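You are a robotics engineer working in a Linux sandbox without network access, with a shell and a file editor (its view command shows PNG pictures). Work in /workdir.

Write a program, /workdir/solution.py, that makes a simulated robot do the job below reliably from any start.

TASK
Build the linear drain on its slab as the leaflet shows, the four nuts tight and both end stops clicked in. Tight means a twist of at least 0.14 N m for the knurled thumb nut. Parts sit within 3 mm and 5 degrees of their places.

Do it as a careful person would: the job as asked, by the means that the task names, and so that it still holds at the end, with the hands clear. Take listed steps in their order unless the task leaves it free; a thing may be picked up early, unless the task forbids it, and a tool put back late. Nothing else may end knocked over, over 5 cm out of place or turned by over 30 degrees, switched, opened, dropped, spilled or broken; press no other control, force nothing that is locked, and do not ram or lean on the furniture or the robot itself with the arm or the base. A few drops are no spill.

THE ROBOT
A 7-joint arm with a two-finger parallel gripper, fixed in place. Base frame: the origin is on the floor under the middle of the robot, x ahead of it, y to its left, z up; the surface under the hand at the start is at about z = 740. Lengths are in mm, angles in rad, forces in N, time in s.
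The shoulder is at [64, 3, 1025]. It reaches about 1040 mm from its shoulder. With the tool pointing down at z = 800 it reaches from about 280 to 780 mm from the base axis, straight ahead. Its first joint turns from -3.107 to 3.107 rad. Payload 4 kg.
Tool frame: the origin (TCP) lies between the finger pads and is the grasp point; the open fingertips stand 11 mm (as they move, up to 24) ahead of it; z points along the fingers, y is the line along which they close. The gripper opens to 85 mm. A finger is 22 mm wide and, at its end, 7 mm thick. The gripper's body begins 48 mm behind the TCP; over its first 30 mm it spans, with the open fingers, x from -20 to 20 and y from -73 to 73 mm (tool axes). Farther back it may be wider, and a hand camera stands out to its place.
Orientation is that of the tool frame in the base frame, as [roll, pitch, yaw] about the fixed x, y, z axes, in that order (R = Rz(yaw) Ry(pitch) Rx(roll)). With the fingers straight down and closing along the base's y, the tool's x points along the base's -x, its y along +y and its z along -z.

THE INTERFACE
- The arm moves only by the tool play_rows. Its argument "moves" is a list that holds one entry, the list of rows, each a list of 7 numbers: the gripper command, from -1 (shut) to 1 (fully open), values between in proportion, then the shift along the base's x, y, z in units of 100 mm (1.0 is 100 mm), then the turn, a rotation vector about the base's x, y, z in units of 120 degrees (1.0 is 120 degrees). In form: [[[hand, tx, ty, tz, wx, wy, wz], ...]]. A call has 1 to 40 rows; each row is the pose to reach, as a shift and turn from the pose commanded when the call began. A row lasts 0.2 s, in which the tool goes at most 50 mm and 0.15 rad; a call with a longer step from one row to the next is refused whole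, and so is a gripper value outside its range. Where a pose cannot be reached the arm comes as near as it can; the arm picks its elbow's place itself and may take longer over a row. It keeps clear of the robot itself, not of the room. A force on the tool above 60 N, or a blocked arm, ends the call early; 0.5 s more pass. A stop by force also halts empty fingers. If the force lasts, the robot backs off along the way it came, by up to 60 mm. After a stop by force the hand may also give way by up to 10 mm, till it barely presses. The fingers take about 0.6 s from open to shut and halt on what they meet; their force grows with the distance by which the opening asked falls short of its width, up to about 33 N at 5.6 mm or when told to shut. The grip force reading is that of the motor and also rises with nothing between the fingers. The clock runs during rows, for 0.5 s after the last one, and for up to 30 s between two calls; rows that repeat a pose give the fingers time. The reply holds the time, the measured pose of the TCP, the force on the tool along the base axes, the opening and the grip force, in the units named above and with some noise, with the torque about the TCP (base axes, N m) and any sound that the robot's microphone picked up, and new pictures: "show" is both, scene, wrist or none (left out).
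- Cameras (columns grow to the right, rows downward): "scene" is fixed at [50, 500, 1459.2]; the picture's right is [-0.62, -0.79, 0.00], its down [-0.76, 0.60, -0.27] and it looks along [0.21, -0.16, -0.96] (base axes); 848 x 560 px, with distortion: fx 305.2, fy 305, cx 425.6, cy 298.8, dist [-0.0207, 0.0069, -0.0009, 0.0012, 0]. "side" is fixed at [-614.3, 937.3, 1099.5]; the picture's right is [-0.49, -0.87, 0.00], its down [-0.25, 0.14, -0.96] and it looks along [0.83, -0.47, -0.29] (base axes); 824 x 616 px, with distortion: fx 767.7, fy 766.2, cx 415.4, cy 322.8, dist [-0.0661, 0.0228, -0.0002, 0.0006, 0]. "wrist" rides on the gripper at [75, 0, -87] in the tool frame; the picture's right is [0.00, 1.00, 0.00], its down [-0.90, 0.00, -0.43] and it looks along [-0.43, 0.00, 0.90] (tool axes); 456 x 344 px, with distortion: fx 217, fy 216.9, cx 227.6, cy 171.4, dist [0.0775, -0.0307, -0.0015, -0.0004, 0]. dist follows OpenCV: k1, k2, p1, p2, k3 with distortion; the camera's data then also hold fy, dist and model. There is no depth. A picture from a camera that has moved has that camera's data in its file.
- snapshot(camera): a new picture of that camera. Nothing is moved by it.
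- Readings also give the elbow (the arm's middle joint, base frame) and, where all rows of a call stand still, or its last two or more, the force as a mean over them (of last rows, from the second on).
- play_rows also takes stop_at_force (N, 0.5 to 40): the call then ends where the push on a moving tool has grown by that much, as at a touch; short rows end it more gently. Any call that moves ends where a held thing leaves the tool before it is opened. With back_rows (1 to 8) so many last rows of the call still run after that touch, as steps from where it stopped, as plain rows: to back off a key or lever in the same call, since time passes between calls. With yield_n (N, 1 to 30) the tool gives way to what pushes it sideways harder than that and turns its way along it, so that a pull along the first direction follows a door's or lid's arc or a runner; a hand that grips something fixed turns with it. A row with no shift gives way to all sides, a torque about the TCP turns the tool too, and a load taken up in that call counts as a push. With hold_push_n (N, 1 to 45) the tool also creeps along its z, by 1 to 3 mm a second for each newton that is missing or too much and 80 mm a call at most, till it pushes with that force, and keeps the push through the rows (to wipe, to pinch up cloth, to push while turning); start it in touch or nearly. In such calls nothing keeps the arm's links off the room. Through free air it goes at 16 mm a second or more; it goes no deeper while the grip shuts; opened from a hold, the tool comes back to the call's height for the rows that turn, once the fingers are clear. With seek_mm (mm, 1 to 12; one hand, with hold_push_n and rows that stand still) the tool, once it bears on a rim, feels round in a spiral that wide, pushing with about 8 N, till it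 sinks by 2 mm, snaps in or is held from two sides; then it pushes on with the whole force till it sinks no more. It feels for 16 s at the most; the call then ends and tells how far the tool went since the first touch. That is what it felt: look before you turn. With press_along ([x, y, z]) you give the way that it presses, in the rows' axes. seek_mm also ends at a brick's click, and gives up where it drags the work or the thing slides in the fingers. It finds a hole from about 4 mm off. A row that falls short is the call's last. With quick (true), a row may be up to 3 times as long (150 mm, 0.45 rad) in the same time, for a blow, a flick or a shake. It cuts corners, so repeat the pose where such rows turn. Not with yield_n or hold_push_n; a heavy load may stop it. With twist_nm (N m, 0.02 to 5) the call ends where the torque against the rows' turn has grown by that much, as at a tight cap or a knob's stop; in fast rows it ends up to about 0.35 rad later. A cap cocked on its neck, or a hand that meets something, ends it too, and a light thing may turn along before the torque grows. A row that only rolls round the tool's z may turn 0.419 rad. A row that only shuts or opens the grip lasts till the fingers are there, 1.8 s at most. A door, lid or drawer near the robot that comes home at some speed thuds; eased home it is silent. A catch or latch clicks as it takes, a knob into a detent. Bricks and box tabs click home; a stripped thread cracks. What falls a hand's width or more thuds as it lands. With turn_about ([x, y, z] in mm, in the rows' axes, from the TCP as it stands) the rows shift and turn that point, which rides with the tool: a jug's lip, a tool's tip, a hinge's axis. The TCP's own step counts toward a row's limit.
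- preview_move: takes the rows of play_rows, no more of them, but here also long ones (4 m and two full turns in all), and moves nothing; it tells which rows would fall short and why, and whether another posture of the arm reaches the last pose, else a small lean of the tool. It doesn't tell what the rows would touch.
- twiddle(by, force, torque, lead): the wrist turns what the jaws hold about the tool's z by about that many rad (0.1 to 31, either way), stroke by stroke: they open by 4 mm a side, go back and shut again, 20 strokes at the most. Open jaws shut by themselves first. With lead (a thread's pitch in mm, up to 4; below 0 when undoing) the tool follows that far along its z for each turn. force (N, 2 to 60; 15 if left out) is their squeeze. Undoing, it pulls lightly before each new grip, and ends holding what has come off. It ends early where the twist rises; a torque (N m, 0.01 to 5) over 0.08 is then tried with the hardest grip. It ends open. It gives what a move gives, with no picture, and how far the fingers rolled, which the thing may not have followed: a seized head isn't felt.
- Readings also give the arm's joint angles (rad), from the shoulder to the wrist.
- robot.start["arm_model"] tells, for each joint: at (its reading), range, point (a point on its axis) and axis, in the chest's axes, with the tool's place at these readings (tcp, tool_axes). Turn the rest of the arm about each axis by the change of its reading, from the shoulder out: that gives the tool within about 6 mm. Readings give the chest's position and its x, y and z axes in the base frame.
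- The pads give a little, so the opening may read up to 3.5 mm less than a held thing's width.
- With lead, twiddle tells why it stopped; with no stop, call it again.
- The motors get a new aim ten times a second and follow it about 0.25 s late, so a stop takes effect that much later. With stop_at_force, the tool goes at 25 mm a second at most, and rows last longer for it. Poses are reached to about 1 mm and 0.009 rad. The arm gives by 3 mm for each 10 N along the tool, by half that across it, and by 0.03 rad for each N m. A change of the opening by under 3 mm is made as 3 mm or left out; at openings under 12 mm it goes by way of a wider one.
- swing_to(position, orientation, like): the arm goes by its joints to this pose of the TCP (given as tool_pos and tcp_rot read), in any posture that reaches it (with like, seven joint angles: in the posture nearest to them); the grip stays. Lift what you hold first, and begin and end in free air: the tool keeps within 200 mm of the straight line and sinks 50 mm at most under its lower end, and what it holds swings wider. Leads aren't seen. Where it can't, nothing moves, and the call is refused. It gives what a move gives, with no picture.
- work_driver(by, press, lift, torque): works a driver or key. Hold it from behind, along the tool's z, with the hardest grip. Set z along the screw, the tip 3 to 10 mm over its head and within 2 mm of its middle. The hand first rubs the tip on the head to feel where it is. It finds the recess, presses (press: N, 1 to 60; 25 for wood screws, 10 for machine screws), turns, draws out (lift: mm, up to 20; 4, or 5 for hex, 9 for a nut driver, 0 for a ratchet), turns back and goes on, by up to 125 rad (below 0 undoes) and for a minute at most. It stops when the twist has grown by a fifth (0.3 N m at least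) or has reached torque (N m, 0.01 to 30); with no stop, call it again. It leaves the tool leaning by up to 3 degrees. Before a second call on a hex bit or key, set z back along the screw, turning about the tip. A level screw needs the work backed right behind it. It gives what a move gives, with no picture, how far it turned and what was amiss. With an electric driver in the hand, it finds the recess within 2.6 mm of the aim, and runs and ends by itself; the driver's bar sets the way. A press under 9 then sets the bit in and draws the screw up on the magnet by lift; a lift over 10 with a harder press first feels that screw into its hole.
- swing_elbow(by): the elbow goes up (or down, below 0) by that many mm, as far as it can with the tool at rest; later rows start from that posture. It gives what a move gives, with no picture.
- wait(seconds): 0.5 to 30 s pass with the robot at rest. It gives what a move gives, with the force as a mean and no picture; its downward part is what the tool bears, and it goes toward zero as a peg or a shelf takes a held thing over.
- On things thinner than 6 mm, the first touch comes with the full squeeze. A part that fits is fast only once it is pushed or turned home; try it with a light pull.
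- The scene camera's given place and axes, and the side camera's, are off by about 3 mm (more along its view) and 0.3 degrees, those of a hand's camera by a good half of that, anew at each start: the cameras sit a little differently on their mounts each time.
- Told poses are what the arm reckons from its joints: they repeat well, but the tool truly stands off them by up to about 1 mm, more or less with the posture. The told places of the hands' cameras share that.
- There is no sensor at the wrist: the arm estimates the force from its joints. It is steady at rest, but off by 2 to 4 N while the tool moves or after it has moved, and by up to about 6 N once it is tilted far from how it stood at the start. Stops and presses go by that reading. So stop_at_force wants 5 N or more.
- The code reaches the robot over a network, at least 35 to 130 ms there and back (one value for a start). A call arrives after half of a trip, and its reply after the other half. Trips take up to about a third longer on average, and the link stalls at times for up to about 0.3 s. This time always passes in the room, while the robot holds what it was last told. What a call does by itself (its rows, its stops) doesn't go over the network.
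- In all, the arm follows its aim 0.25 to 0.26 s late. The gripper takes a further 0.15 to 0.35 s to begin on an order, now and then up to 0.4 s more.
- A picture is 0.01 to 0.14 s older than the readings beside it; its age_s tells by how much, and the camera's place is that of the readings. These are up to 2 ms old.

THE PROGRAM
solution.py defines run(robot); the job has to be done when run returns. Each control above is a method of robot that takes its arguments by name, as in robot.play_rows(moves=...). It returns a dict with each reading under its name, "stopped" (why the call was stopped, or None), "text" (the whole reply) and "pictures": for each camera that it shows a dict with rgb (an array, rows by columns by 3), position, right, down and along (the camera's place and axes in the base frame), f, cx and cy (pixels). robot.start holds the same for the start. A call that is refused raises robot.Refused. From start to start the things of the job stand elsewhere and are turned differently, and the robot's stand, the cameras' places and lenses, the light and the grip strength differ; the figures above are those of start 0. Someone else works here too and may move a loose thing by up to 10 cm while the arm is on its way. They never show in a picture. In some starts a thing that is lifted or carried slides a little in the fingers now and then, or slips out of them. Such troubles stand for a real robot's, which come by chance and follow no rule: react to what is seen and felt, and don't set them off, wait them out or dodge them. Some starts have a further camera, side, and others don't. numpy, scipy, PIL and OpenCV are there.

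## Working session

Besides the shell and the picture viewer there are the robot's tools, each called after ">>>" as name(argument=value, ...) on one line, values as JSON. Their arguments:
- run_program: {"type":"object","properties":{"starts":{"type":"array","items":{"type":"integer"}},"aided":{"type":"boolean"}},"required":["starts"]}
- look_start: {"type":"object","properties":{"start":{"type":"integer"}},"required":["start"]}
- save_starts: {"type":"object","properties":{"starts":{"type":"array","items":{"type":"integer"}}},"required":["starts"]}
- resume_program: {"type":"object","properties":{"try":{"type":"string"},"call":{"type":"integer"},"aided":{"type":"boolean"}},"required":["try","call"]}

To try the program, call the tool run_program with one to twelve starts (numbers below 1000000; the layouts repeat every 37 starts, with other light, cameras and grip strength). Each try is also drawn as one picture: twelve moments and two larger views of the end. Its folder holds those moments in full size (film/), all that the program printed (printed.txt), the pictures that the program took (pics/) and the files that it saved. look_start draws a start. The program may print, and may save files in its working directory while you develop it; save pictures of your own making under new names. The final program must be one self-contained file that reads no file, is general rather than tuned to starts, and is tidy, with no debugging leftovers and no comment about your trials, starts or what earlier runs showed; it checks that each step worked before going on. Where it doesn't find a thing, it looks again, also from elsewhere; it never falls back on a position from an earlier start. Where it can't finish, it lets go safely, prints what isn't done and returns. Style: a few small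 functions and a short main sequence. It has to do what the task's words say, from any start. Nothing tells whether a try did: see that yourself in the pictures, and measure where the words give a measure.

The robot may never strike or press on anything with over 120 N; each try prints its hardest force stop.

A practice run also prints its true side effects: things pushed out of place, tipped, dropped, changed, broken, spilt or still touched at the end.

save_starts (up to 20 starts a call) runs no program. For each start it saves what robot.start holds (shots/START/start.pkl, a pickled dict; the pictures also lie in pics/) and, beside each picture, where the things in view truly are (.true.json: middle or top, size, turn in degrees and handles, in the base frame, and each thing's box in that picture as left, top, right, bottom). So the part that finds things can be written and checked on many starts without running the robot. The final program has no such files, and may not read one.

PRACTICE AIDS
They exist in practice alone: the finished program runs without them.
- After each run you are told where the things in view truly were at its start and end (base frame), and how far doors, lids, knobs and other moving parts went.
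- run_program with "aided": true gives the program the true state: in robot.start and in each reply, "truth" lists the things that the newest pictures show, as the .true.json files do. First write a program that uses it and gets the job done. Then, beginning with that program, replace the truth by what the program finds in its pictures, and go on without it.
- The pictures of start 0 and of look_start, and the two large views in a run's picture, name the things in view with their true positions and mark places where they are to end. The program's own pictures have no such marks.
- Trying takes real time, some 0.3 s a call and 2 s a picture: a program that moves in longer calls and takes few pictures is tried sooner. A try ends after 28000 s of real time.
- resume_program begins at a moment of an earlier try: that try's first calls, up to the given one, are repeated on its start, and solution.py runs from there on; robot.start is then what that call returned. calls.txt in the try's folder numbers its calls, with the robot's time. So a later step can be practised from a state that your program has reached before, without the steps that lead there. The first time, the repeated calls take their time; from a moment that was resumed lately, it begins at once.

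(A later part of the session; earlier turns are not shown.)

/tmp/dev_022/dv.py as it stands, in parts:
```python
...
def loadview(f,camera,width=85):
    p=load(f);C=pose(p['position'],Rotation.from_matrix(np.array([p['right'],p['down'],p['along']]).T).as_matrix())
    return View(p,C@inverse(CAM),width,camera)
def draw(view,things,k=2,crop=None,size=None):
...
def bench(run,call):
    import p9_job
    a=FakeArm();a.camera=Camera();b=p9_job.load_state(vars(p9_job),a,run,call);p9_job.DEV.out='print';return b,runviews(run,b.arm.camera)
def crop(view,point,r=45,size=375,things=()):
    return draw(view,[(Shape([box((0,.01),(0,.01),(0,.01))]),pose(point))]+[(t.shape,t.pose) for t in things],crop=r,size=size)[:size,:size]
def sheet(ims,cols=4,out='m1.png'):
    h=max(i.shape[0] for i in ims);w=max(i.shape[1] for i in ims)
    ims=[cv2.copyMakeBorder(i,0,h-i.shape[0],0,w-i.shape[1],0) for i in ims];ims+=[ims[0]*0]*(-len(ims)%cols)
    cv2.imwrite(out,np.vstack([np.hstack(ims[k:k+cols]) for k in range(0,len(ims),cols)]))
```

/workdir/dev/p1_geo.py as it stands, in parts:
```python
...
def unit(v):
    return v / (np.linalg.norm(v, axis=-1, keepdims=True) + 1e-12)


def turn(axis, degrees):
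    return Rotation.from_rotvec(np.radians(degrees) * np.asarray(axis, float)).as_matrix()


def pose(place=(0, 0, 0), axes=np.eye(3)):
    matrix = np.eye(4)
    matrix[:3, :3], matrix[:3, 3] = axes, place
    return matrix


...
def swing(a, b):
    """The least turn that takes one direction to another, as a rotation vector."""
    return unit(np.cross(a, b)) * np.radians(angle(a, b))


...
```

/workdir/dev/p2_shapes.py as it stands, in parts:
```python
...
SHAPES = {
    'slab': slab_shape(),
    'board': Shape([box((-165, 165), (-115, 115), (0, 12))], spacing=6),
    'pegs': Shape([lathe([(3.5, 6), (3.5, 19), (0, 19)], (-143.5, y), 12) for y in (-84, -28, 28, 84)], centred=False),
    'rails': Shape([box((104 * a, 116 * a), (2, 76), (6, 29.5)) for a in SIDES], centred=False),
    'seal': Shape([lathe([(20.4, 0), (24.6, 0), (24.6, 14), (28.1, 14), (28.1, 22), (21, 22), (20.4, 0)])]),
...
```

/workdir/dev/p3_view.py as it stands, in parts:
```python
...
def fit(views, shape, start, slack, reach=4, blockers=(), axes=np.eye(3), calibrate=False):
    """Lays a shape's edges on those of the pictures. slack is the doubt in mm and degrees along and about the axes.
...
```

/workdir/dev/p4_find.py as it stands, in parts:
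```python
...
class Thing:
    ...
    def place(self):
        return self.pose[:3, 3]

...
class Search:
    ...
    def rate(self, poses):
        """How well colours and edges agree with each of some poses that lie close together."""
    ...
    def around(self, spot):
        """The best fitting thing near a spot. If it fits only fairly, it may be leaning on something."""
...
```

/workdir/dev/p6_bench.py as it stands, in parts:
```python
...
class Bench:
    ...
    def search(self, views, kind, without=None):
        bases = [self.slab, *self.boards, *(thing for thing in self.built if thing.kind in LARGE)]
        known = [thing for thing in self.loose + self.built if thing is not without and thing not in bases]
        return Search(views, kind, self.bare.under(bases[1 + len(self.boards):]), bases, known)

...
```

```bash
cd /workdir/dev; cat p9_job.py
```

```text
from p8_hand import *


# ---------------------------------------------------------------- the job

# For each kind, in the leaflet's order: what it is built on, where its underside sits on that, how high over its seat
# it first meets something, the push that it is given, and the places on its top where its height is felt afterwards.
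Step = namedtuple('Step', 'host spots entry push tops')
STEPS = {
    'seal': Step('slab', [(0, 0, 8)], 14, 12, []),
    'sleeve': Step('slab', [(x, y, 0) for x, y in STUDS], 48, 0, []),
    'channel': Step('slab', [(0, 0, 12)], 18, 15, []),
    'nut': Step('slab', [(x, y, 35) for x, y in STUDS], 13, 0, [(0, 0, 14)]),
    'end stop': Step('channel', [(131 * side, 0, 1.5) for side in SIDES], 22, 32, [(0, 0, 16)]),
    'trap': Step('channel', [(0, 0, -18.7)], 17, 15, [(19, 0, 13.5)]),
    'sieve': Step('channel', [(0, 0, -7.3)], 16, 0, [(0, 0, 15)]),
    'bridge': Step('channel', [(70 * side, 0, -0.5) for side in SIDES], 24, 0, [(0, 0, 9.75)]),
    'carrier': Step('channel', [(0, 0, 23)], 9, 0, [(66 * side, 0, -0.2) for side in SIDES]),
    'strip': Step('carrier', [(x, 0, 0.3) for x in (81.5, -81.5, 0)], 12, 0, [(0, 0, 6)]),
}
SEATED_SCORE = {'seal': 0.62, 'trap': 0.47, 'carrier': 0.66, 'strip': 0.66}
THREAD, TWIST, TRIES = 6.5, 0.22, 10


def host_of(bench, kind):
    return next(thing for thing in [bench.slab, *bench.built] if thing.kind == STEPS[kind].host)


def seat_of(bench, kind, spot):
    return host_of(bench, kind).pose @ pose(spot + Z * SHAPES[kind].half[2])


def line_up(load, local):
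    """Holds the part just over its seat, and returns the seat as the picture from there shows it."""
    bench, kind = load.bench, load.thing.kind
    host = host_of(bench, kind)
    view = load.carry(shifted(host.pose @ local, Z * (STEPS[kind].entry + 7)))
    blockers = [thing for thing in [*bench.built, Thing(kind, view.tool @ load.held)] if thing is not host]
    seen, borne, length = fit([view], host.shape, host.pose, (1, 1, 0.2, 0, 0, 0.2), 4, blockers)
    note('host', difference(seen, host.pose)[[0, 1, 2, 5]] * [1, 1, 1, 57], borne, length)  # DEV
    if host.kind == 'channel':
        host.pose = seen
    return seen @ local


def lower(load, goal):
    """Lets the part down into its seat, feeling for the way if it catches. Tells whether it got there."""
    arm, kind = load.arm, load.thing.kind
    step, tool = STEPS[kind], load.tool_for(goal)
    home = tool[2, 3] + {'nut': THREAD + 2.3, 'strip': 3}.get(kind, 3.7)
    arm.move(shifted(tool, Z * (step.entry + 4)), 5)
    arm.move(shifted(tool, -Z), 2, stop_at_force=6)
    note('lowered', difference(arm.pose, tool)[:3])  # DEV
    if load.in_hand() and arm.pose[2, 3] > home:
        arm.stay(10, hold_push_n=10, seek_mm=3, press_along=[0, 0, -1])
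        note('sought', difference(arm.pose, tool)[:3])  # DEV
    if load.in_hand() and step.push and arm.pose[2, 3] < home + 3:
        arm.stay(8, hold_push_n=step.push, press_along=[0, 0, -1])
        note('pushed', difference(arm.pose, tool)[:3])  # DEV
    load.check()
    down = arm.pose[2, 3] < home
    if not down:
        arm.move(shifted(tool, Z * (step.entry + 10)), 5)
    return down


def screw(arm, by, lead):
    """Turns the nut between the fingers, and tells what stopped it, if anything."""
    arm.call('twiddle', by=by, force=15, torque=TWIST, lead=lead)
    arm.opening = 34
    return str(arm.reply['stopped'] or '')


def withdraw(arm):
    """Lifts the hand and rolls the wrist away from its stops."""
    arm.move(shifted(arm.aim, Z * 30), 8)
    arm.move(nudged(arm.aim, np.r_[0, 0, 0, -0.4 * arm.reply['joint angles'][6] * Z]))


def install(bench, kind, spot):
    """Fetches a part and sets it into its seat. After repeated mishaps it is first laid down on a level place."""
    seat = seat_of(bench, kind, spot)
    if bench.mishaps % 3 == 2:
        fetch(bench, kind, seat).put_aside()
    load = fetch(bench, kind, seat)
    local = inverse(host_of(bench, kind).pose) @ load.grasp.goal
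    if not any(lower(load, line_up(load, local)) for _ in range(3)):
        raise Mishap(f'the {kind} does not go into its seat')
    if kind == 'nut':
        screw(bench.arm, 4, 1.0)
        bench.load = None
        withdraw(bench.arm)
    else:
        load.let_go(load.grasp.release)


def seated(bench, kind, seat):
    """The part, if one of two pictures shows it at its seat."""
    seat = shifted(seat, Z * THREAD * (kind == 'nut') / 2)
    for aside in (0, 45):
        distance = max(160, 1.5 * SHAPES[kind].radius) + aside
        view = bench.view_of(seat[:3, 3] + aside * seat[:3, 1], distance, Thing(kind, seat))
        search = Search([view], kind, bench.bare, [bench.slab, *bench.built])
        search.focus(seat[:3, 3])
        starts = [shifted(seat, along * seat[:3, 0]) for along in ((0, 2.5, -2.5) if kind == 'strip' else [0])]
        thing = max((search.trial(start, (1.5, 1.5, 0.2 + 2 * (kind == 'nut'), 0, 0, 1.5)) for start in starts),
                    key=lambda other: other.score)
        note('inspected', kind, difference(thing.pose, seat)[[0, 1, 2, 5]] * [1, 1, 1, 57], thing.score)  # DEV
        near = np.linalg.norm(thing.place[:2] - seat[:2, 3]) < (6 if kind == 'strip' else 3.5)
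        if near and thing.score > SEATED_SCORE.get(kind, 0.55):
            return thing
    return None


def run_nut(bench, seat, by):
    """Turns a nut on its stud until something stops it, and tells whether that was the full twist."""
    arm, stop = bench.arm, ''
    place = reach_for(bench, seat, 8 * Z, 22, 34)[:3, 3]
    for depth in (0, 1, 2, 2):
        if not stop:
            arm.move(pose(place - depth * Z, arm.aim[:3, :3]), 2)
            stop = screw(arm, by, 0.2 * np.sign(by))
    arm.grip(34)
    withdraw(arm)
    return 'torque asked for' in stop


def tighten(bench, seat):
    """Screws a nut down until it takes the twist. One that binds or spins on the way is screwed off again."""
    tight = any(run_nut(bench, seat, 25) for _ in range(3))
    down = tight and press(bench, seat, STEPS['nut'].tops[0]) < 2.5
    if not down:
        run_nut(bench, seat, -25)
    return down


def true_up(bench, strip, seat):
    """Slides a strip along the carrier until the picture shows it at its place."""
    arm = bench.arm
    for tolerance in (1.4, 1.4, 1.8, 2.2):
        error = (seat[:3, 3] - strip.place) @ seat[:3, 0]
        if abs(error) < tolerance:
            return True
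        reach_for(bench, strip.pose, 1.5 * Z, 39, 53, LENGTHWISE)
        arm.grip(0)
        arm.move(shifted(arm.aim, error * seat[:3, 0] + Z * 0.5), 1)
        arm.grip(53)
        arm.move(shifted(arm.aim, Z * 25), 8)
        bench.built.remove(strip)
        strip.pose = (seated(bench, 'strip', seat) or strip).pose
        bench.built.append(strip)
    return False


def secure(bench, thing, seat):
    """Tightens, clicks in or trues up a part as called for. Returns how high it stands, infinite if that fails."""
    kind, heard = thing.kind, bench.arm.heard
    note('heard', heard)  # DEV
    if kind == 'nut':
        return 0 if tighten(bench, seat) else np.inf
    if kind == 'end stop' and heard.rfind('snap') <= heard.rfind('pop'):
        press(bench, seat, STEPS[kind].tops[0], 42)
    if kind == 'strip' and not true_up(bench, thing, seat):
        return np.inf
    return max((press(bench, seat, point) for point in STEPS[kind].tops), key=abs, default=0)


def accept(bench, kind, spot):
    """Tells whether a part is seen and felt to be fast in its seat. One that sits there badly counts as loose."""
    seat = seat_of(bench, kind, spot)
    thing = seated(bench, kind, seat)
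    if not thing:
        return False
    bench.built.append(thing)
    proud = secure(bench, thing, seat)
    if not -3.5 < proud < 1.8:
        bench.built.remove(thing)
        bench.loose += [thing] * bool(proud > 0)
    return thing in bench.built


def attempt(bench, kind, spot):
    """One try at building a part in. After a mishap it first frees the hand and sees where things have gone."""
    lost_at = bench.arm.pose[:3, 3]
    if bench.load:
        bench.load.put_aside()
    if bench.mishaps:
        bench.relocate()
    if bench.mishaps and bench.missing(kind):
        if accept(bench, kind, spot):
            return
        bench.look_round(kind, lost_at)
    install(bench, kind, spot)
    if not accept(bench, kind, spot):
        raise Mishap(f'the {kind} is not fast in its seat')


def build(bench, kind, spot):
    """Builds one part in, trying again after mishaps."""
    bench.arm.heard = ''
    for bench.mishaps in range(TRIES):
        try:
            return attempt(bench, kind, spot)
        except Mishap as mishap:
            note('MISHAP', mishap)  # DEV
            if bench.mishaps == TRIES - 1:
                raise
            print(f'Trying again, as {mishap}.')


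def run(robot):
    bench = Bench(Arm(robot))
    work = [(kind, spot) for kind, step in STEPS.items() for spot in step.spots]
    try:
        bench = dev_bench(globals(), bench.arm, work) or bench  # DEV
        if not hasattr(bench, 'slab'):  # DEV
          bench.survey()  # DEVDEDENT
        while work:
            save_state(bench)  # DEV
            build(bench, *work[0])
            work.pop(0)
        save_state(bench)  # DEV
        print('The drain is built.')
    except Mishap as mishap:
        print(f'Stopped, as {mishap}. Not done: {", ".join(kind for kind, _ in work)}.')
        if bench.load:
            bench.load.put_aside()
    bench.arm.move(shifted(bench.arm.aim, Z * 80))
```

```bash
cd /workdir/dev; grep -nE "156[0-9]\.|157[01]\.|155[67]\." /workdir/runs/029_start140/calls.txt | cut -c1-120; tail -3 /workdir/runs/029_start140/calls.txt | cut -c1-150; grep -c "'show'" /workdir/runs/029_start140/log.txt; cat /workdir/runs/029_start140/pics/359_wrist.json | cut -c1-400
```

```text
369:369 1556.6 s play_rows
370:370 1557.4 s play_rows
371:371 1560.2 s play_rows
372:372 1561.1 s play_rows
373:373 1563.2 s play_rows
374:374 1564.1 s play_rows
375:375 1566.5 s play_rows
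376:376 1567.3 s play_rows
377:377 1569.6 s play_rows
378:378 1570.5 s play_rows
521 1904.2 s play_rows
522 1905.9 s play_rows
523 1907.3 s play_rows
130
{"position": [568.9, 110.6, 935.7], "right": [0.2126, -0.9772, 0.0008], "down": [-0.9546, -0.2075, 0.2136], "along": [-0.2085, -0.0462, -0.9769], "f": 217.0, "cx": 227.6, "cy": 171.4, "fy": 216.9, "dist": [0.0775, -0.0307, -0.0015, -0.0004, 0], "model": "radial", "age_s": 0.127}
```

View /workdir/runs/029_start140/film.png

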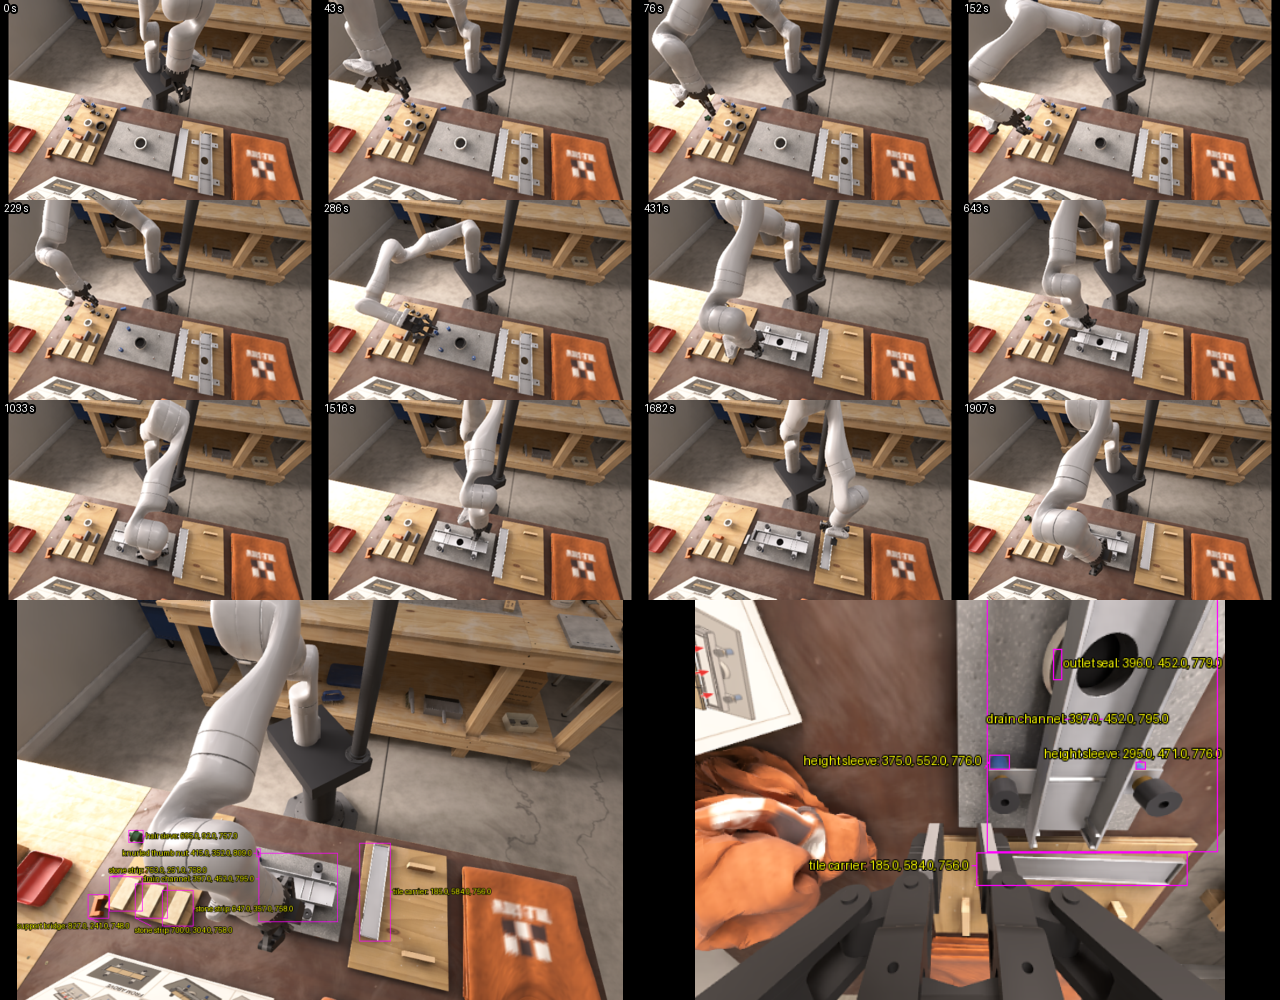

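```bash
cd /workdir/dev; cat > t65.py <<'E'
from dv import *
import p9_job
from p4_find import *
run='029_start140'
b,V=bench(run,357)
L=[l for l in open(f'/workdir/runs/{run}/log.txt') if l.startswith(' #') and "'show'" in l]
F=sorted(glob.glob(f'/workdir/runs/{run}/pics/*_wrist.png'))
P=np.array([(lambda v:v.tool[:3,3])(loadview(f,b.arm.camera)) for f in F])
for l in L:
    n=int(l.split()[0][1:])
    if 355<n<415:
        p=np.array(re.search(r't[\d.]+ \[([^]]*)\]',l).group(1).split(),float)
        d=np.linalg.norm(P-p,axis=1);print(n,p,F[d.argmin()][-14:],d.min().round(1))
E
python3 t65.py; ls -la /workdir/runs/029_start140/pics | head -8;  ls -la /workdir/runs/029_start140/ | head
```

```text
359 [537. 280. 838.] /407_wrist.png 1.1
361 [583.9 307.2 815.6] /409_wrist.png 1.2
370 [363.7 409.2 949.3] /418_wrist.png 0.9
372 [448.4 325.2 873. ] /444_wrist.png 0.7
374 [480.7 357.5 917.8] /422_wrist.png 0.7
376 [497.7 285.4 910.4] /424_wrist.png 1.0
378 [433.2 347.8 910.1] /426_wrist.png 1.0
380 [575.8 244.2 838.6] /428_wrist.png 0.6
382 [623.9 267.4 814.8] /430_wrist.png 1.2
388 [490.4 360.9 872.1] /437_wrist.png 0.9
395 [447.6 324.6 872.2] /444_wrist.png 1.1
401 [376.7 507.5 860. ] /450_wrist.png 1.0
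403 [415.2 550.  849. ] /452_wrist.png 0.9
410 [363.9 409.1 949.4] /459_wrist.png 0.9
412 [387.2 510.5 857.4] /461_wrist.png 1.1
414 [222.9 542.1 897.6] /463_wrist.png 0.8
total 31416
drwxr-xr-x 2 agent agent  12288 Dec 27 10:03 .
drwxr-xr-x 4 agent agent   4096 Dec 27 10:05 ..
-rw-r--r-- 1 agent agent    273 Jan  1  1970 000_scene.json
-rw-r--r-- 1 agent agent 658784 Jan  1  1970 000_scene.png
-rw-r--r-- 1 agent agent    274 Jan  1  1970 000_side.json
-rw-r--r-- 1 agent agent 676956 Jan  1  1970 000_side.png
-rw-r--r-- 1 agent agent    273 Jan  1  1970 000_wrist.json
total 3768
drwxr-xr-x   4 agent agent    4096 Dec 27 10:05 .
drwxr-xr-x 138 agent agent    4096 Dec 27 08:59 ..
-rw-r--r--   1 agent agent   11600 Jan  1  1970 calls.txt
drwxr-xr-x   2 agent agent    4096 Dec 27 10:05 film
-rw-r--r--   1 agent agent 1747213 Jan  1  1970 film.png
-rw-r--r--   1 agent agent 1770300 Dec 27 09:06 grounds.npz
-rw-r--r--   1 agent agent  101615 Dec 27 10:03 log.txt
drwxr-xr-x   2 agent agent   12288 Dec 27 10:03 pics
-rw-r--r--   1 agent agent     705 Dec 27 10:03 printed.txt
```

```bash
cd /workdir/dev; cat > t65.py <<'E'
from dv import *
import p9_job
from p4_find import *
run='029_start140'
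b,V=bench(run,357)
ims=[]
for n in (418,424,426,450):
    v=loadview(f'/workdir/runs/{run}/pics/{n}_wrist.png',b.arm.camera)
    ims.append(draw(v,[(SHAPES['end stop'],pose((405.7,553.4,791.3),Rotation.from_rotvec(swing(Z,unit(np.array([.5,-.73,.46])))).as_matrix()@turn(Z,45)))],1.5))
sheet(ims,2)
E
python3 t65.py
```

```text
(no output)
```

View /workdir/dev/m1.png

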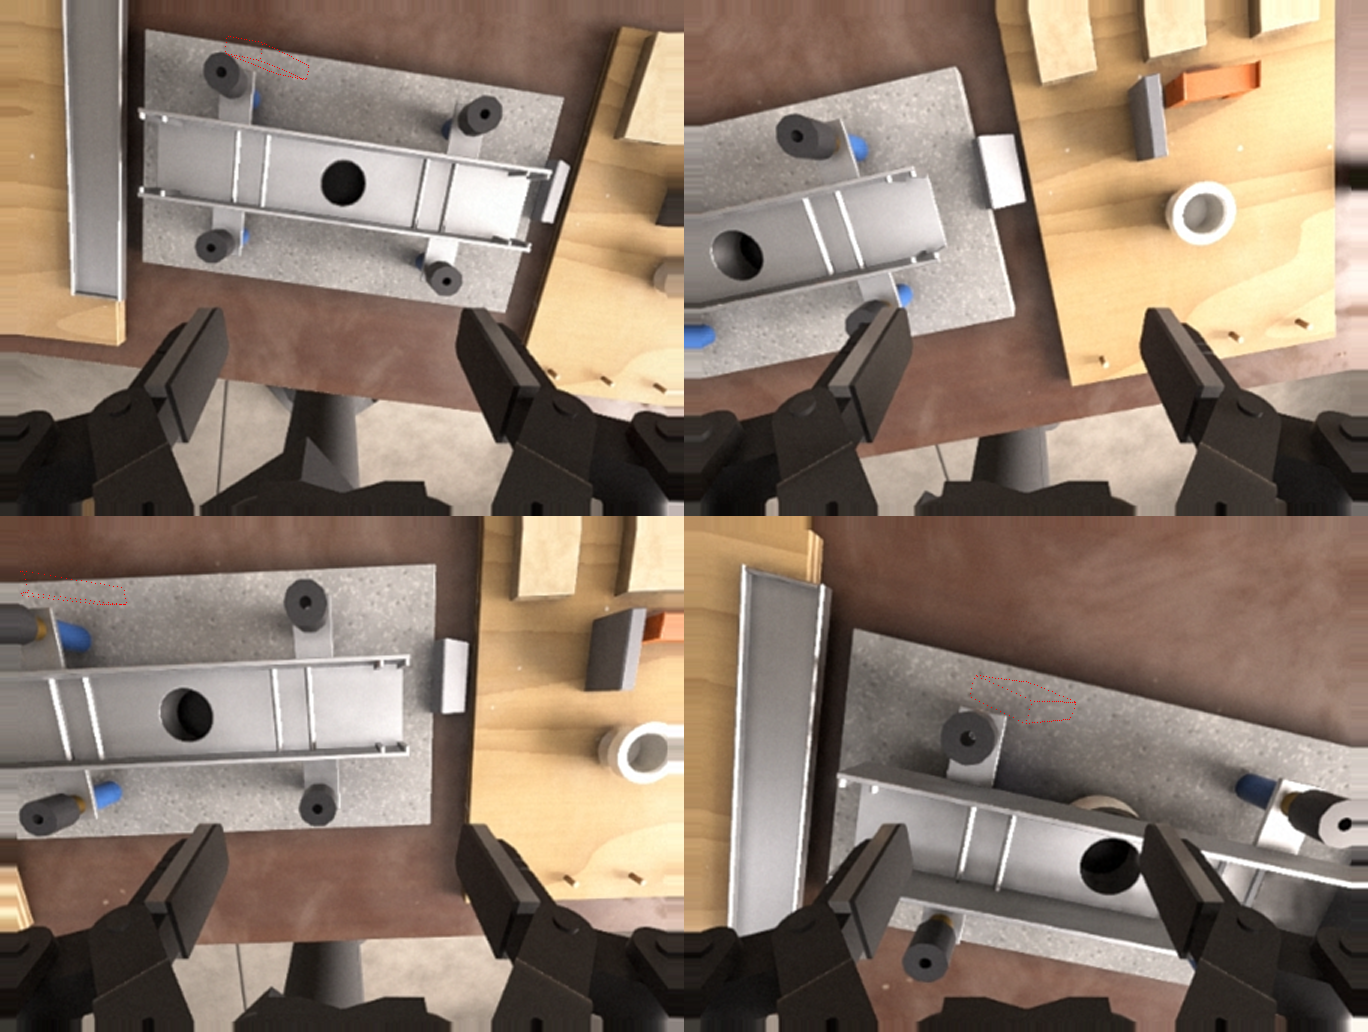

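```bash
cd /workdir/dev; cat p3_view.py; cat p2_shapes.py
```

```text
from p2_shapes import *


# ---------------------------------------------------------------- pictures and fitting

# Ranges of warmth, greenness and lightness, as logarithms against the slab's grey.
TINTS = {
    'pale': ((-0.3, 0.3), (-0.08, 0.08), (-0.3, 0.45)),
    'brown': ((0.14, 0.68), (-0.11, 0.11), (-2, 0.6)),
    'wood': ((0.36, 0.65), (0.01, 0.11), (-1.0, 0.3)),
    'blue': ((-2, -0.2), (-0.2, 0.05), (-2, 0.5)),
    'green': ((-0.4, 0.2), (0.12, 1), (-2, 0.5)),
    'orange': ((0.68, 3), (-0.2, 0.13), (-1.8, 0.5)),
    'stone': ((0.16, 0.37), (0.005, 0.085), (-0.15, 0.6)),
    'white': ((-0.16, 0.18), (-0.05, 0.07), (-0.3, 1)),
    'steel': ((-0.16, 0.16), (-0.05, 0.05), (-0.7, 1)),
    'grey': ((-0.2, 0.24), (-0.033, 0.04), (-1.3, 0.12)),
    'black': ((-0.16, 0.28), (-0.033, 0.04), (-3, -0.38)),
    'glossy': ((-0.16, 0.28), (-0.033, 0.04), (-3, -0.15)),
    'brass': ((0.58, 2), (0.06, 0.4), (-1.6, 0.6)),
}


class Camera:
    """What is learnt about the hand's camera: its mounting error and the colour of the light."""

    def __init__(self):
        self.error, self.grey = np.eye(4), np.full(3, 165.0)


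class View:
    """One picture of the hand's camera, freed of distortion, with the fingers masked out."""

    def __init__(self, picture, tool, width, camera):
        axes = np.array([picture['right'], picture['down'], picture['along']]).T
        self.told = pose(picture['position'], Rotation.from_matrix(axes).as_matrix())
        self.tool, self.camera = tool, camera
        self.focal = np.array([picture['f'], picture.get('fy', picture['f'])])
        self.centre = np.array([picture['cx'], picture['cy']])
        lens = np.r_[np.c_[np.diag(self.focal), self.centre], [Z]]
        size, distortion = picture['rgb'].shape[1::-1], np.array(picture.get('dist', [0] * 5), float)
        maps = cv2.initUndistortRectifyMap(lens, distortion, None, lens, size, cv2.CV_32F)
        self.rgb = cv2.remap(picture['rgb'].astype(np.float32), *maps, cv2.INTER_CUBIC, borderMode=cv2.BORDER_REPLICATE)
        free = cv2.remap(np.ones(size[::-1], np.uint8), *maps, cv2.INTER_NEAREST)
        for block in finger_blocks(width):
            corners = self.project(apply(tool, box(*block)[0]))
            cv2.fillConvexPoly(free, cv2.convexHull(corners.round().astype(np.int32)), 0)
        self.free = cv2.erode(free, np.ones((5, 5), np.uint8), borderValue=0).astype(np.float32)

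    def tint(self, name):
        """How well each pixel matches a named colour, from 0 to 1. Overexposed channels are made up to suit it."""
        smooth = cv2.GaussianBlur(self.rgb, (0, 0), 0.7).clip(0)
        red, green, blue = np.log(smooth / self.camera.grey + 0.08).transpose(2, 0, 1)
        warmth, greenness = np.mean(TINTS[name][:2], 1).clip((-1, -0.005), (1.1, 0.06))
        green = np.where(smooth[..., 1] > 246, np.maximum(green, blue + greenness + warmth / 2), green)
        red = np.where(smooth[..., 0] > 246, np.maximum(red, 2 * (green - greenness) - blue), red)
        match = self.free.copy()
        for value, (low, high), soft in zip((red - blue, green - (red + blue) / 2, (red + green + blue) / 3),
                                            TINTS[name], (0.08, 0.03, 0.2)):
            match *= (np.minimum(value - low, high - value) / soft + 0.5).clip(0, 1)
        return match

    @cached_property
    def grain(self):
        """The way across the picture's edges, as cosine and sine of twice its angle."""
        smooth = np.log(cv2.GaussianBlur(self.rgb, (0, 0), 0.6).clip(0) + 25)
        across, down = (cv2.Sobel(smooth, cv2.CV_32F, k, 1 - k) / 8 for k in (1, 0))
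        double = np.dstack([(across ** 2 - down ** 2).sum(2), 2 * (across * down).sum(2)])
        return cv2.GaussianBlur(double * (self.free / ((across ** 2 + down ** 2).sum(2) + 0.004))[..., None], (0, 0), 1)

    @property
    def pose(self):
        return self.told @ self.camera.error

    @property
    def eye(self):
        return self.pose[:3, 3]

    def project(self, points):
        local = apply(inverse(self.pose), points)
        return local[..., :2] / np.maximum(local[..., 2:], 1) * self.focal + self.centre

    def sees(self, points):
        return sample(self.free, self.project(points)) > 0.9


def sample(image, pixels, how=cv2.INTER_LINEAR):
    """The image's values at pixel positions, zero outside."""
    flat = np.asarray(pixels, np.float32).reshape(-1, 2)
    padded = np.concatenate([flat, np.zeros((256 - len(flat) % 256, 2), np.float32)]).reshape(-1, 256, 2)
    values = cv2.remap(image, padded, None, how).reshape((-1,) + image.shape[2:])
    return values[:len(flat)].reshape(np.shape(pixels)[:-1] + image.shape[2:])


def in_sight(view, points, blockers):
    """Which points are in the picture and hidden by none of the blocking things."""
    seen = view.sees(points)
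    for thing in blockers:
        eye, local = apply(inverse(thing.pose), view.eye), apply(inverse(thing.pose), points)
        near = seen & (np.linalg.norm(np.cross(unit(local - eye), eye), axis=1) < thing.shape.radius)
        if near.any():
            seen[near] = thing.shape.depth(eye, local[near]) > 0.99
    return seen


def edge_matches(view, shape, place, reach, blockers):
    """For each visible edge point: the way across it, how far off the picture's edge is, its strength and weight."""
    index, _ = shape.edges(apply(inverse(place), view.eye))
    index = index[in_sight(view, apply(place, shape.points[index]), blockers)]
    points = apply(place, shape.points[index])
    pixels = view.project(points)
    stretch = view.project(points + shape.stretches[index] @ place[:3, :3].T) - pixels
    along = unit(stretch)
    across = along[:, ::-1] * (-1, 1)
    steps = np.arange(-reach - 1, reach + 1.1, 0.5)
    lines = pixels[:, None] + steps[:, None] * across[:, None]
    ahead, middle, behind = (sample(view.rgb, lines + k * along[:, None], cv2.INTER_CUBIC) for k in (1, 0, -1))
    profile = (ahead + middle + behind) / 3
    slope = np.linalg.norm(profile[:, 2:] - profile[:, :-2], axis=2)
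    askew = np.linalg.norm(ahead - behind, axis=2)[:, 2:-2] / 2
    before, peak, after = slope[:, :-2], slope[:, 1:-1], slope[:, 2:]
    clear = np.maximum(peak - askew - 1, 0) * (peak >= before) * (peak > after)
    clear *= sample(view.free, lines[:, 2:-2]) > 0.5
    if shape.shiny:
        outward = view.project(points + (shape.left + shape.right)[index] * (1, 1, 0) @ place[:3, :3].T) - pixels
        clear *= (profile[:, 3:-1] - profile[:, 1:-3]).sum(2) * np.sum(outward * across, 1)[:, None] < 0
    strength = clear / (clear + 4 + 0.03 * profile[:, 2:-2].sum(2) / 3)
    offsets = steps[2:-2] + 0.25 * (before - after) / np.minimum(before - 2 * peak + after, -1e-6)
    best = np.arange(len(index)), (strength ** 2 * np.exp(-(steps[2:-2] / reach) ** 2)).argmax(1)
    return points, across, offsets[best].clip(-reach, reach), strength[best], np.linalg.norm(stretch, axis=1).clip(0, 4)


def edge_slopes(view, points, across, middle):
    """How edge points move across their edges as the thing, and as the camera, shifts and turns."""
    local = apply(inverse(view.pose), points)
    flat = across * view.focal / local[:, 2:]
    slope = np.c_[flat, -np.sum(flat * local[:, :2], 1) / local[:, 2]]
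    outer = slope @ view.pose[:3, :3].T
    return np.c_[outer, np.cross(points - middle, outer), -slope, -np.cross(local, slope)]


def fit(views, shape, start, slack, reach=4, blockers=(), axes=np.eye(3), calibrate=False):
    """Lays a shape's edges on those of the pictures. slack is the doubt in mm and degrees along and about the axes.

    Returns the pose, the share of its edges that the pictures bear out and their length in pixels."""
    spread = np.r_[slack[:3], np.radians(slack[3:]), np.array([3, 3, 3, 0.005, 0.005, 0.005]) * calibrate] + 1e-7
    basis = np.kron(np.diag([1, 1, 0, 0]), axes) + np.kron(np.diag([0, 0, 1, 1]), np.eye(3))
    place, camera, state = start, views[0].camera, np.zeros(12)
    if calibrate:
        state[6:] = difference(camera.error, np.eye(4)) / spread[6:]
    for span in np.maximum(np.round(2 * reach * np.array([1, 1, 0.7, 0.5, 0.3, 0, 0])) / 2, 1.5):
        matches = [edge_matches(view, shape, place, span, blockers) for view in views]
        slopes = np.concatenate([edge_slopes(view, *match[:2], place[:3, 3]) for view, match in zip(views, matches)])
        slopes = slopes @ basis * spread
        offsets, strength, length = (np.concatenate([match[k] for match in matches]) for k in (2, 3, 4))
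        step = np.zeros(12)
        for scale in (span, span / 2, span / 3, span / 3):
            weights = length * strength ** 2 / (1 + ((offsets - slopes @ step) / scale) ** 2) ** 2 / (4 * scale)
            step = np.linalg.solve((slopes.T * weights) @ slopes + np.eye(12), (slopes.T * weights) @ offsets - state)
        state += step
        change = basis @ (state * spread)
        place = nudged(start, change[:6])
        if calibrate:
            camera.error = nudged(np.eye(4), change[6:])
    borne = length * strength * np.exp(-((offsets - slopes @ step) / 0.9) ** 2)
    return place, borne.sum() / (length.sum() + 20), length.sum()
from p1_geo import *


# ---------------------------------------------------------------- what the things look like

SIDES = (1, -1)
STUDS = [(85 * a, 56.5 * b) for a in SIDES for b in SIDES]


def slab_shape():
    return Shape([box((-170, 170), (-95, 95), (-20, 0)), lathe([(31, 0), (31, 22), (25, 22), (25, 1.5), (0, 1.5)])]
                 + [lathe([(2.8, 0), (2.8, 48), (0, 48)], at, 12) for at in STUDS], spacing=4, centred=False)


def hole(radius, top, at=(0, 0)):
    return lathe([(radius + 0.05, top + 0.05), (radius, top + 0.05), (radius, top)], at)


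def channel_shape():
    rims = [box((-140, 140), (26 * a, 29 * a), (46.9, 47)) for a in SIDES]
    lugs = [box((x - 12, x + 12), (28 * np.sign(y), 68 * np.sign(y)), (22.9, 23)) for x, y in STUDS]
    walls = [box((-140, 140), (26 * a, 29 * a), (20, 46.9)) for a in SIDES]
    return Shape(rims + lugs + [hole(17, 23)] + [hole(4, 23, at) for at in STUDS],
                 walls + [box((-140, 140), (-26, 26), (20, 23)), lathe([(0, 0), (20, 0), (20, 20)])], 4, shiny=True)


def carrier_shape():
    def frame(low, high):
        return ([box((-125, 125), (21 * a, 23 * a), (low, high)) for a in SIDES]
                + [box((123 * a, 125 * a), (-21, 21), (low, high)) for a in SIDES])
    return Shape(frame(8.9, 9), frame(0, 8.9) + [box((-123, 123), (-21, 21), (0, 4.3))], 4, shiny=True)


def bridge_shape():
    return Shape([box((-8, 8), (-25.5, 25.5), (13.5, 23.5))]
                 + [box((-8, 8), (15 * a, 24.7 * a), (0, 13.5)) for a in SIDES]
                 + [box((-8, 8), (23.5 * a, 25.5 * a), (23.5, 27.5)) for a in SIDES])


SHAPES = {
    'slab': slab_shape(),
    'board': Shape([box((-165, 165), (-115, 115), (0, 12))], spacing=6),
    'pegs': Shape([lathe([(3.5, 6), (3.5, 19), (0, 19)], (-143.5, y), 12) for y in (-84, -28, 28, 84)], centred=False),
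    'rails': Shape([box((104 * a, 116 * a), (2, 76), (6, 29.5)) for a in SIDES], centred=False),
    'seal': Shape([lathe([(20.4, 0), (24.6, 0), (24.6, 14), (28.1, 14), (28.1, 22), (21, 22), (20.4, 0)])]),
    'sleeve': Shape([lathe([(3.6, 0), (8.9, 0), (8.9, 32), (3.6, 32), (3.6, 0)], sides=24)]),
    'channel': channel_shape(),
    'nut': Shape([lathe([(3.1, 0), (7.2, 0), (7.2, 10), (11.4, 10), (11.4, 28), (3.1, 28), (3.1, 0)], sides=24)]),
    'end stop': Shape([box((-5, 5), (-25.5, 25.5), (0, 32))]),
    'trap': Shape([lathe([(0, 0), (15.8, 0), (16.5, 2), (16.5, 17), (22.3, 17), (22.3, 27), (15, 27), (14, 24),
                          (14, 3)])], [lathe([(14, 3), (0, 3)])]),
    'sieve': Shape([lathe([(0, 0), (12.5, 0), (13.5, 15.6), (19.4, 15.6), (19.4, 18), (6, 18), (6, 30), (0, 30)])]),
    'bridge': bridge_shape(),
    'carrier': carrier_shape(),
    'plate': Shape([box((-125, 125), (-23, 23), (8.9, 9))], [box((-125, 125), (-23, 23), (0, 8.9))], 4, shiny=True),
    'strip': Shape([box((-39.5, 39.5), (-19.5, 19.5), (0, 12))]),
}


def fingertip(width):
    """How far the fingertips stand ahead of the TCP."""
    return 11 + 52 * (np.sqrt(1 - (width / 114.3 - 0.087) ** 2) - 0.755)


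def finger_blocks(width):
    """Pads, fingers and their links in tool axes, as ranges of x, y and z."""
    tip, inner = fingertip(width), width / 2
    spans = ((11, inner, inner + 7, tip - 38, tip), (11, inner + 7, inner + 10, tip - 9, tip - 5),
             (10, inner + 7, inner + 13.5, tip - 42, tip - 9), (12, inner + 3, inner + 34, -60, tip - 39),
             (20, 0, 64 + inner / 4, -95, tip - 72 + inner / 3))
    return [((-x, x), (a * y0, a * y1), (z0, z1)) for x, y0, y1, z0, z1 in spans for a in SIDES]


# The palm with the wrist, the camera, the box opposite it and the arm's own camera.
BODY_BLOCKS = [((-38, 38), (-38, 38), (-350, -80)), ((38, 98), (-14, 14), (-125, -80)),
               ((-54, -38), (-24, 24), (-124, -80)), ((38, 80), (-48, 48), (-168, -141))]
```

```bash
cd /workdir/dev; cat devlog.py; cat > t65.py <<'E'
from dv import *
import p9_job
from p4_find import *
import p4_find
run='029_start140'
b,V=bench(run,357)
vs=[loadview(f'/workdir/runs/{run}/pics/{n}_wrist.png',b.arm.camera) for n in (424,426)]
es=[t for t in b.loose if t.kind=='end stop'];print(es)
b.loose.remove(min(es,key=lambda t:np.linalg.norm(t.place[:2]-(584,307))))
s=b.search(vs,'end stop')
ims=[]
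for spot in [(522.5,353.7),(407,546.2),(400,388.7),(449,339.7)]:
    t=s.around(np.r_[spot,777.]);print(t, s.rate(t.pose[None]), fit([v for v,_ in s.near],t.shape,t.pose,(.1,)*6,2,s.known)[1:])
    for v in vs: ims.append(crop(v,t.place,60,340,[t]))
sheet(ims,4)
E
python3 t65.py
```

```text
import numpy as np,os,time,pickle,re
import cv2; cv2.setNumThreads(1)
try:
    from threadpoolctl import threadpool_limits; threadpool_limits(1)
except Exception: pass
np.set_printoptions(precision=2,suppress=True,linewidth=250)
class DEV:
    out=None;calls=0
def note(*a):
    t=' '.join(f'{x:.2f}' if isinstance(x,(float,np.floating)) else str(x) for x in a)
    t=re.sub(r' +',' ',t).replace('[ ','[').replace(' ]',']')
    if DEV.out=='print': print(t)
    elif DEV.out is None:
        with open('log.txt','a') as f: print(t,file=f)
def note_reply(name,r,options):
    DEV.calls+=1
    rest=[l for l in r['text'].split('\n') if not l.startswith(('chest','elbow','joint','time','tool_pos','tcp_rot','wrist_','width','gripper_f')) and l.strip()]
    note(f'  #{DEV.calls}',name,{k:v for k,v in options.items() if k not in('moves','position','orientation','like')} or '',f"t{r['time']}",np.array(r['tool_pos']),'F',np.array(r['wrist_force']),'w',r['width'],'g',r['gripper_force'],'q',np.round(r['joint angles'],1),re.sub(r'; the commanded pose.*?got','',' | '.join(rest))[:400],'STOP' if r['stopped'] else '')
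def keep(name,x):
    pickle.dump(x,open(name+'.pkl','wb'))
def save_state(b,first=False):
    if not os.path.exists('grounds.npz'): np.savez_compressed('grounds.npz',bare=b.bare.heights.astype(np.float32),room=b.room.heights.astype(np.float32),inset=b.bare.inset.astype(np.float16))
    t=lambda L:[(x.kind,x.pose,x.score) for x in L]
    keep(f'state{DEV.calls:04d}',dict(slab=t([b.slab]),boards=t(b.boards),loose=t(b.loose),built=t(b.built),err=b.arm.camera.error,grey=b.arm.camera.grey,middle=b.bare.middle,aim=b.arm.aim,opening=b.arm.opening))
    note('STATE',DEV.calls,'built',len(b.built),'loose',len(b.loose),f'cpu {time.process_time():.0f}')
def load_state(G,arm,folder,call):
    S=pickle.load(open(f'/workdir/runs/{folder}/state{call:04d}.pkl','rb'));N=np.load(f'/workdir/runs/{folder}/grounds.npz')
    b=G['Bench'].__new__(G['Bench']);t=lambda L:[G['Thing'](*x) for x in L]
    b.arm=arm;b.slab=t(S['slab'])[0];b.boards=t(S['boards']);b.loose=t(S['loose']);b.built=t(S['built']);b.mishaps=0;b.upside_down=False;b.refuted=[];b.load=None;b.luck=np.random.default_rng(1)
    inset=N['inset'].astype(np.float32);b.bare=G['Ground'](S['middle'],N['bare'],inset);b.room=G['Ground'](S['middle'],N['room'],inset)
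    arm.camera.error=S['err'];arm.camera.grey=S['grey'];arm.opening=S['opening'];DEV.calls=call
    return b
def dev_bench(G,arm,work):
    """On a resumed try, loads the state named in /workdir/dev/resume.txt."""
    if arm.robot.start['time']<1:
        import json; json.dump(arm.robot.start.get('truth'),open('truth.json','w'));return None
    def off(l):
        t=[x for x in open(f'/workdir/runs/{l[0]}/calls.txt') if x.split()[0]==l[-1]][0];return abs(float(t.split()[1])-arm.robot.start['time'])
    folder,call=min((l.split() for l in open('/workdir/dev/resume.txt') if l.strip()),key=off)[:2]
    b=load_state(G,arm,folder,int(call));del work[:len(b.built)];return b
def dev_force():
    return os.path.exists('/workdir/dev/force')
[<end stop [584.1 307.3 769.9] z[ 0. -0.  1.] x134.8 s0.96>, <end stop [623.4 268.  769.7] z[-0.  0.  1.] x135.2 s0.79>]
<end stop [522.6 355.4 766.4] z[-0.7   0.72 -0.  ] x-45.7 s0.66> [1.07] (np.float64(0.4076897934807267), np.float64(336.3004008941438))
<end stop [405.7 553.4 791.3] z[ 0.5  -0.73  0.46] x45.2 s0.77> [1.07] (np.float64(0.5470620869721035), np.float64(232.79718840357927))
<end stop [415.  399.1 847.9] z[ 0.37 -0.32  0.87] x42.3 s0.72> [1.09] (np.float64(0.48150876578604945), np.float64(535.6437210517397))
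<end stop [432.1 357.6 814.3] z[ 0.7   0.71 -0.  ] x-134.6 s0.59> [0.92] (np.float64(0.3787813377152935), np.float64(315.1395154042207))
```

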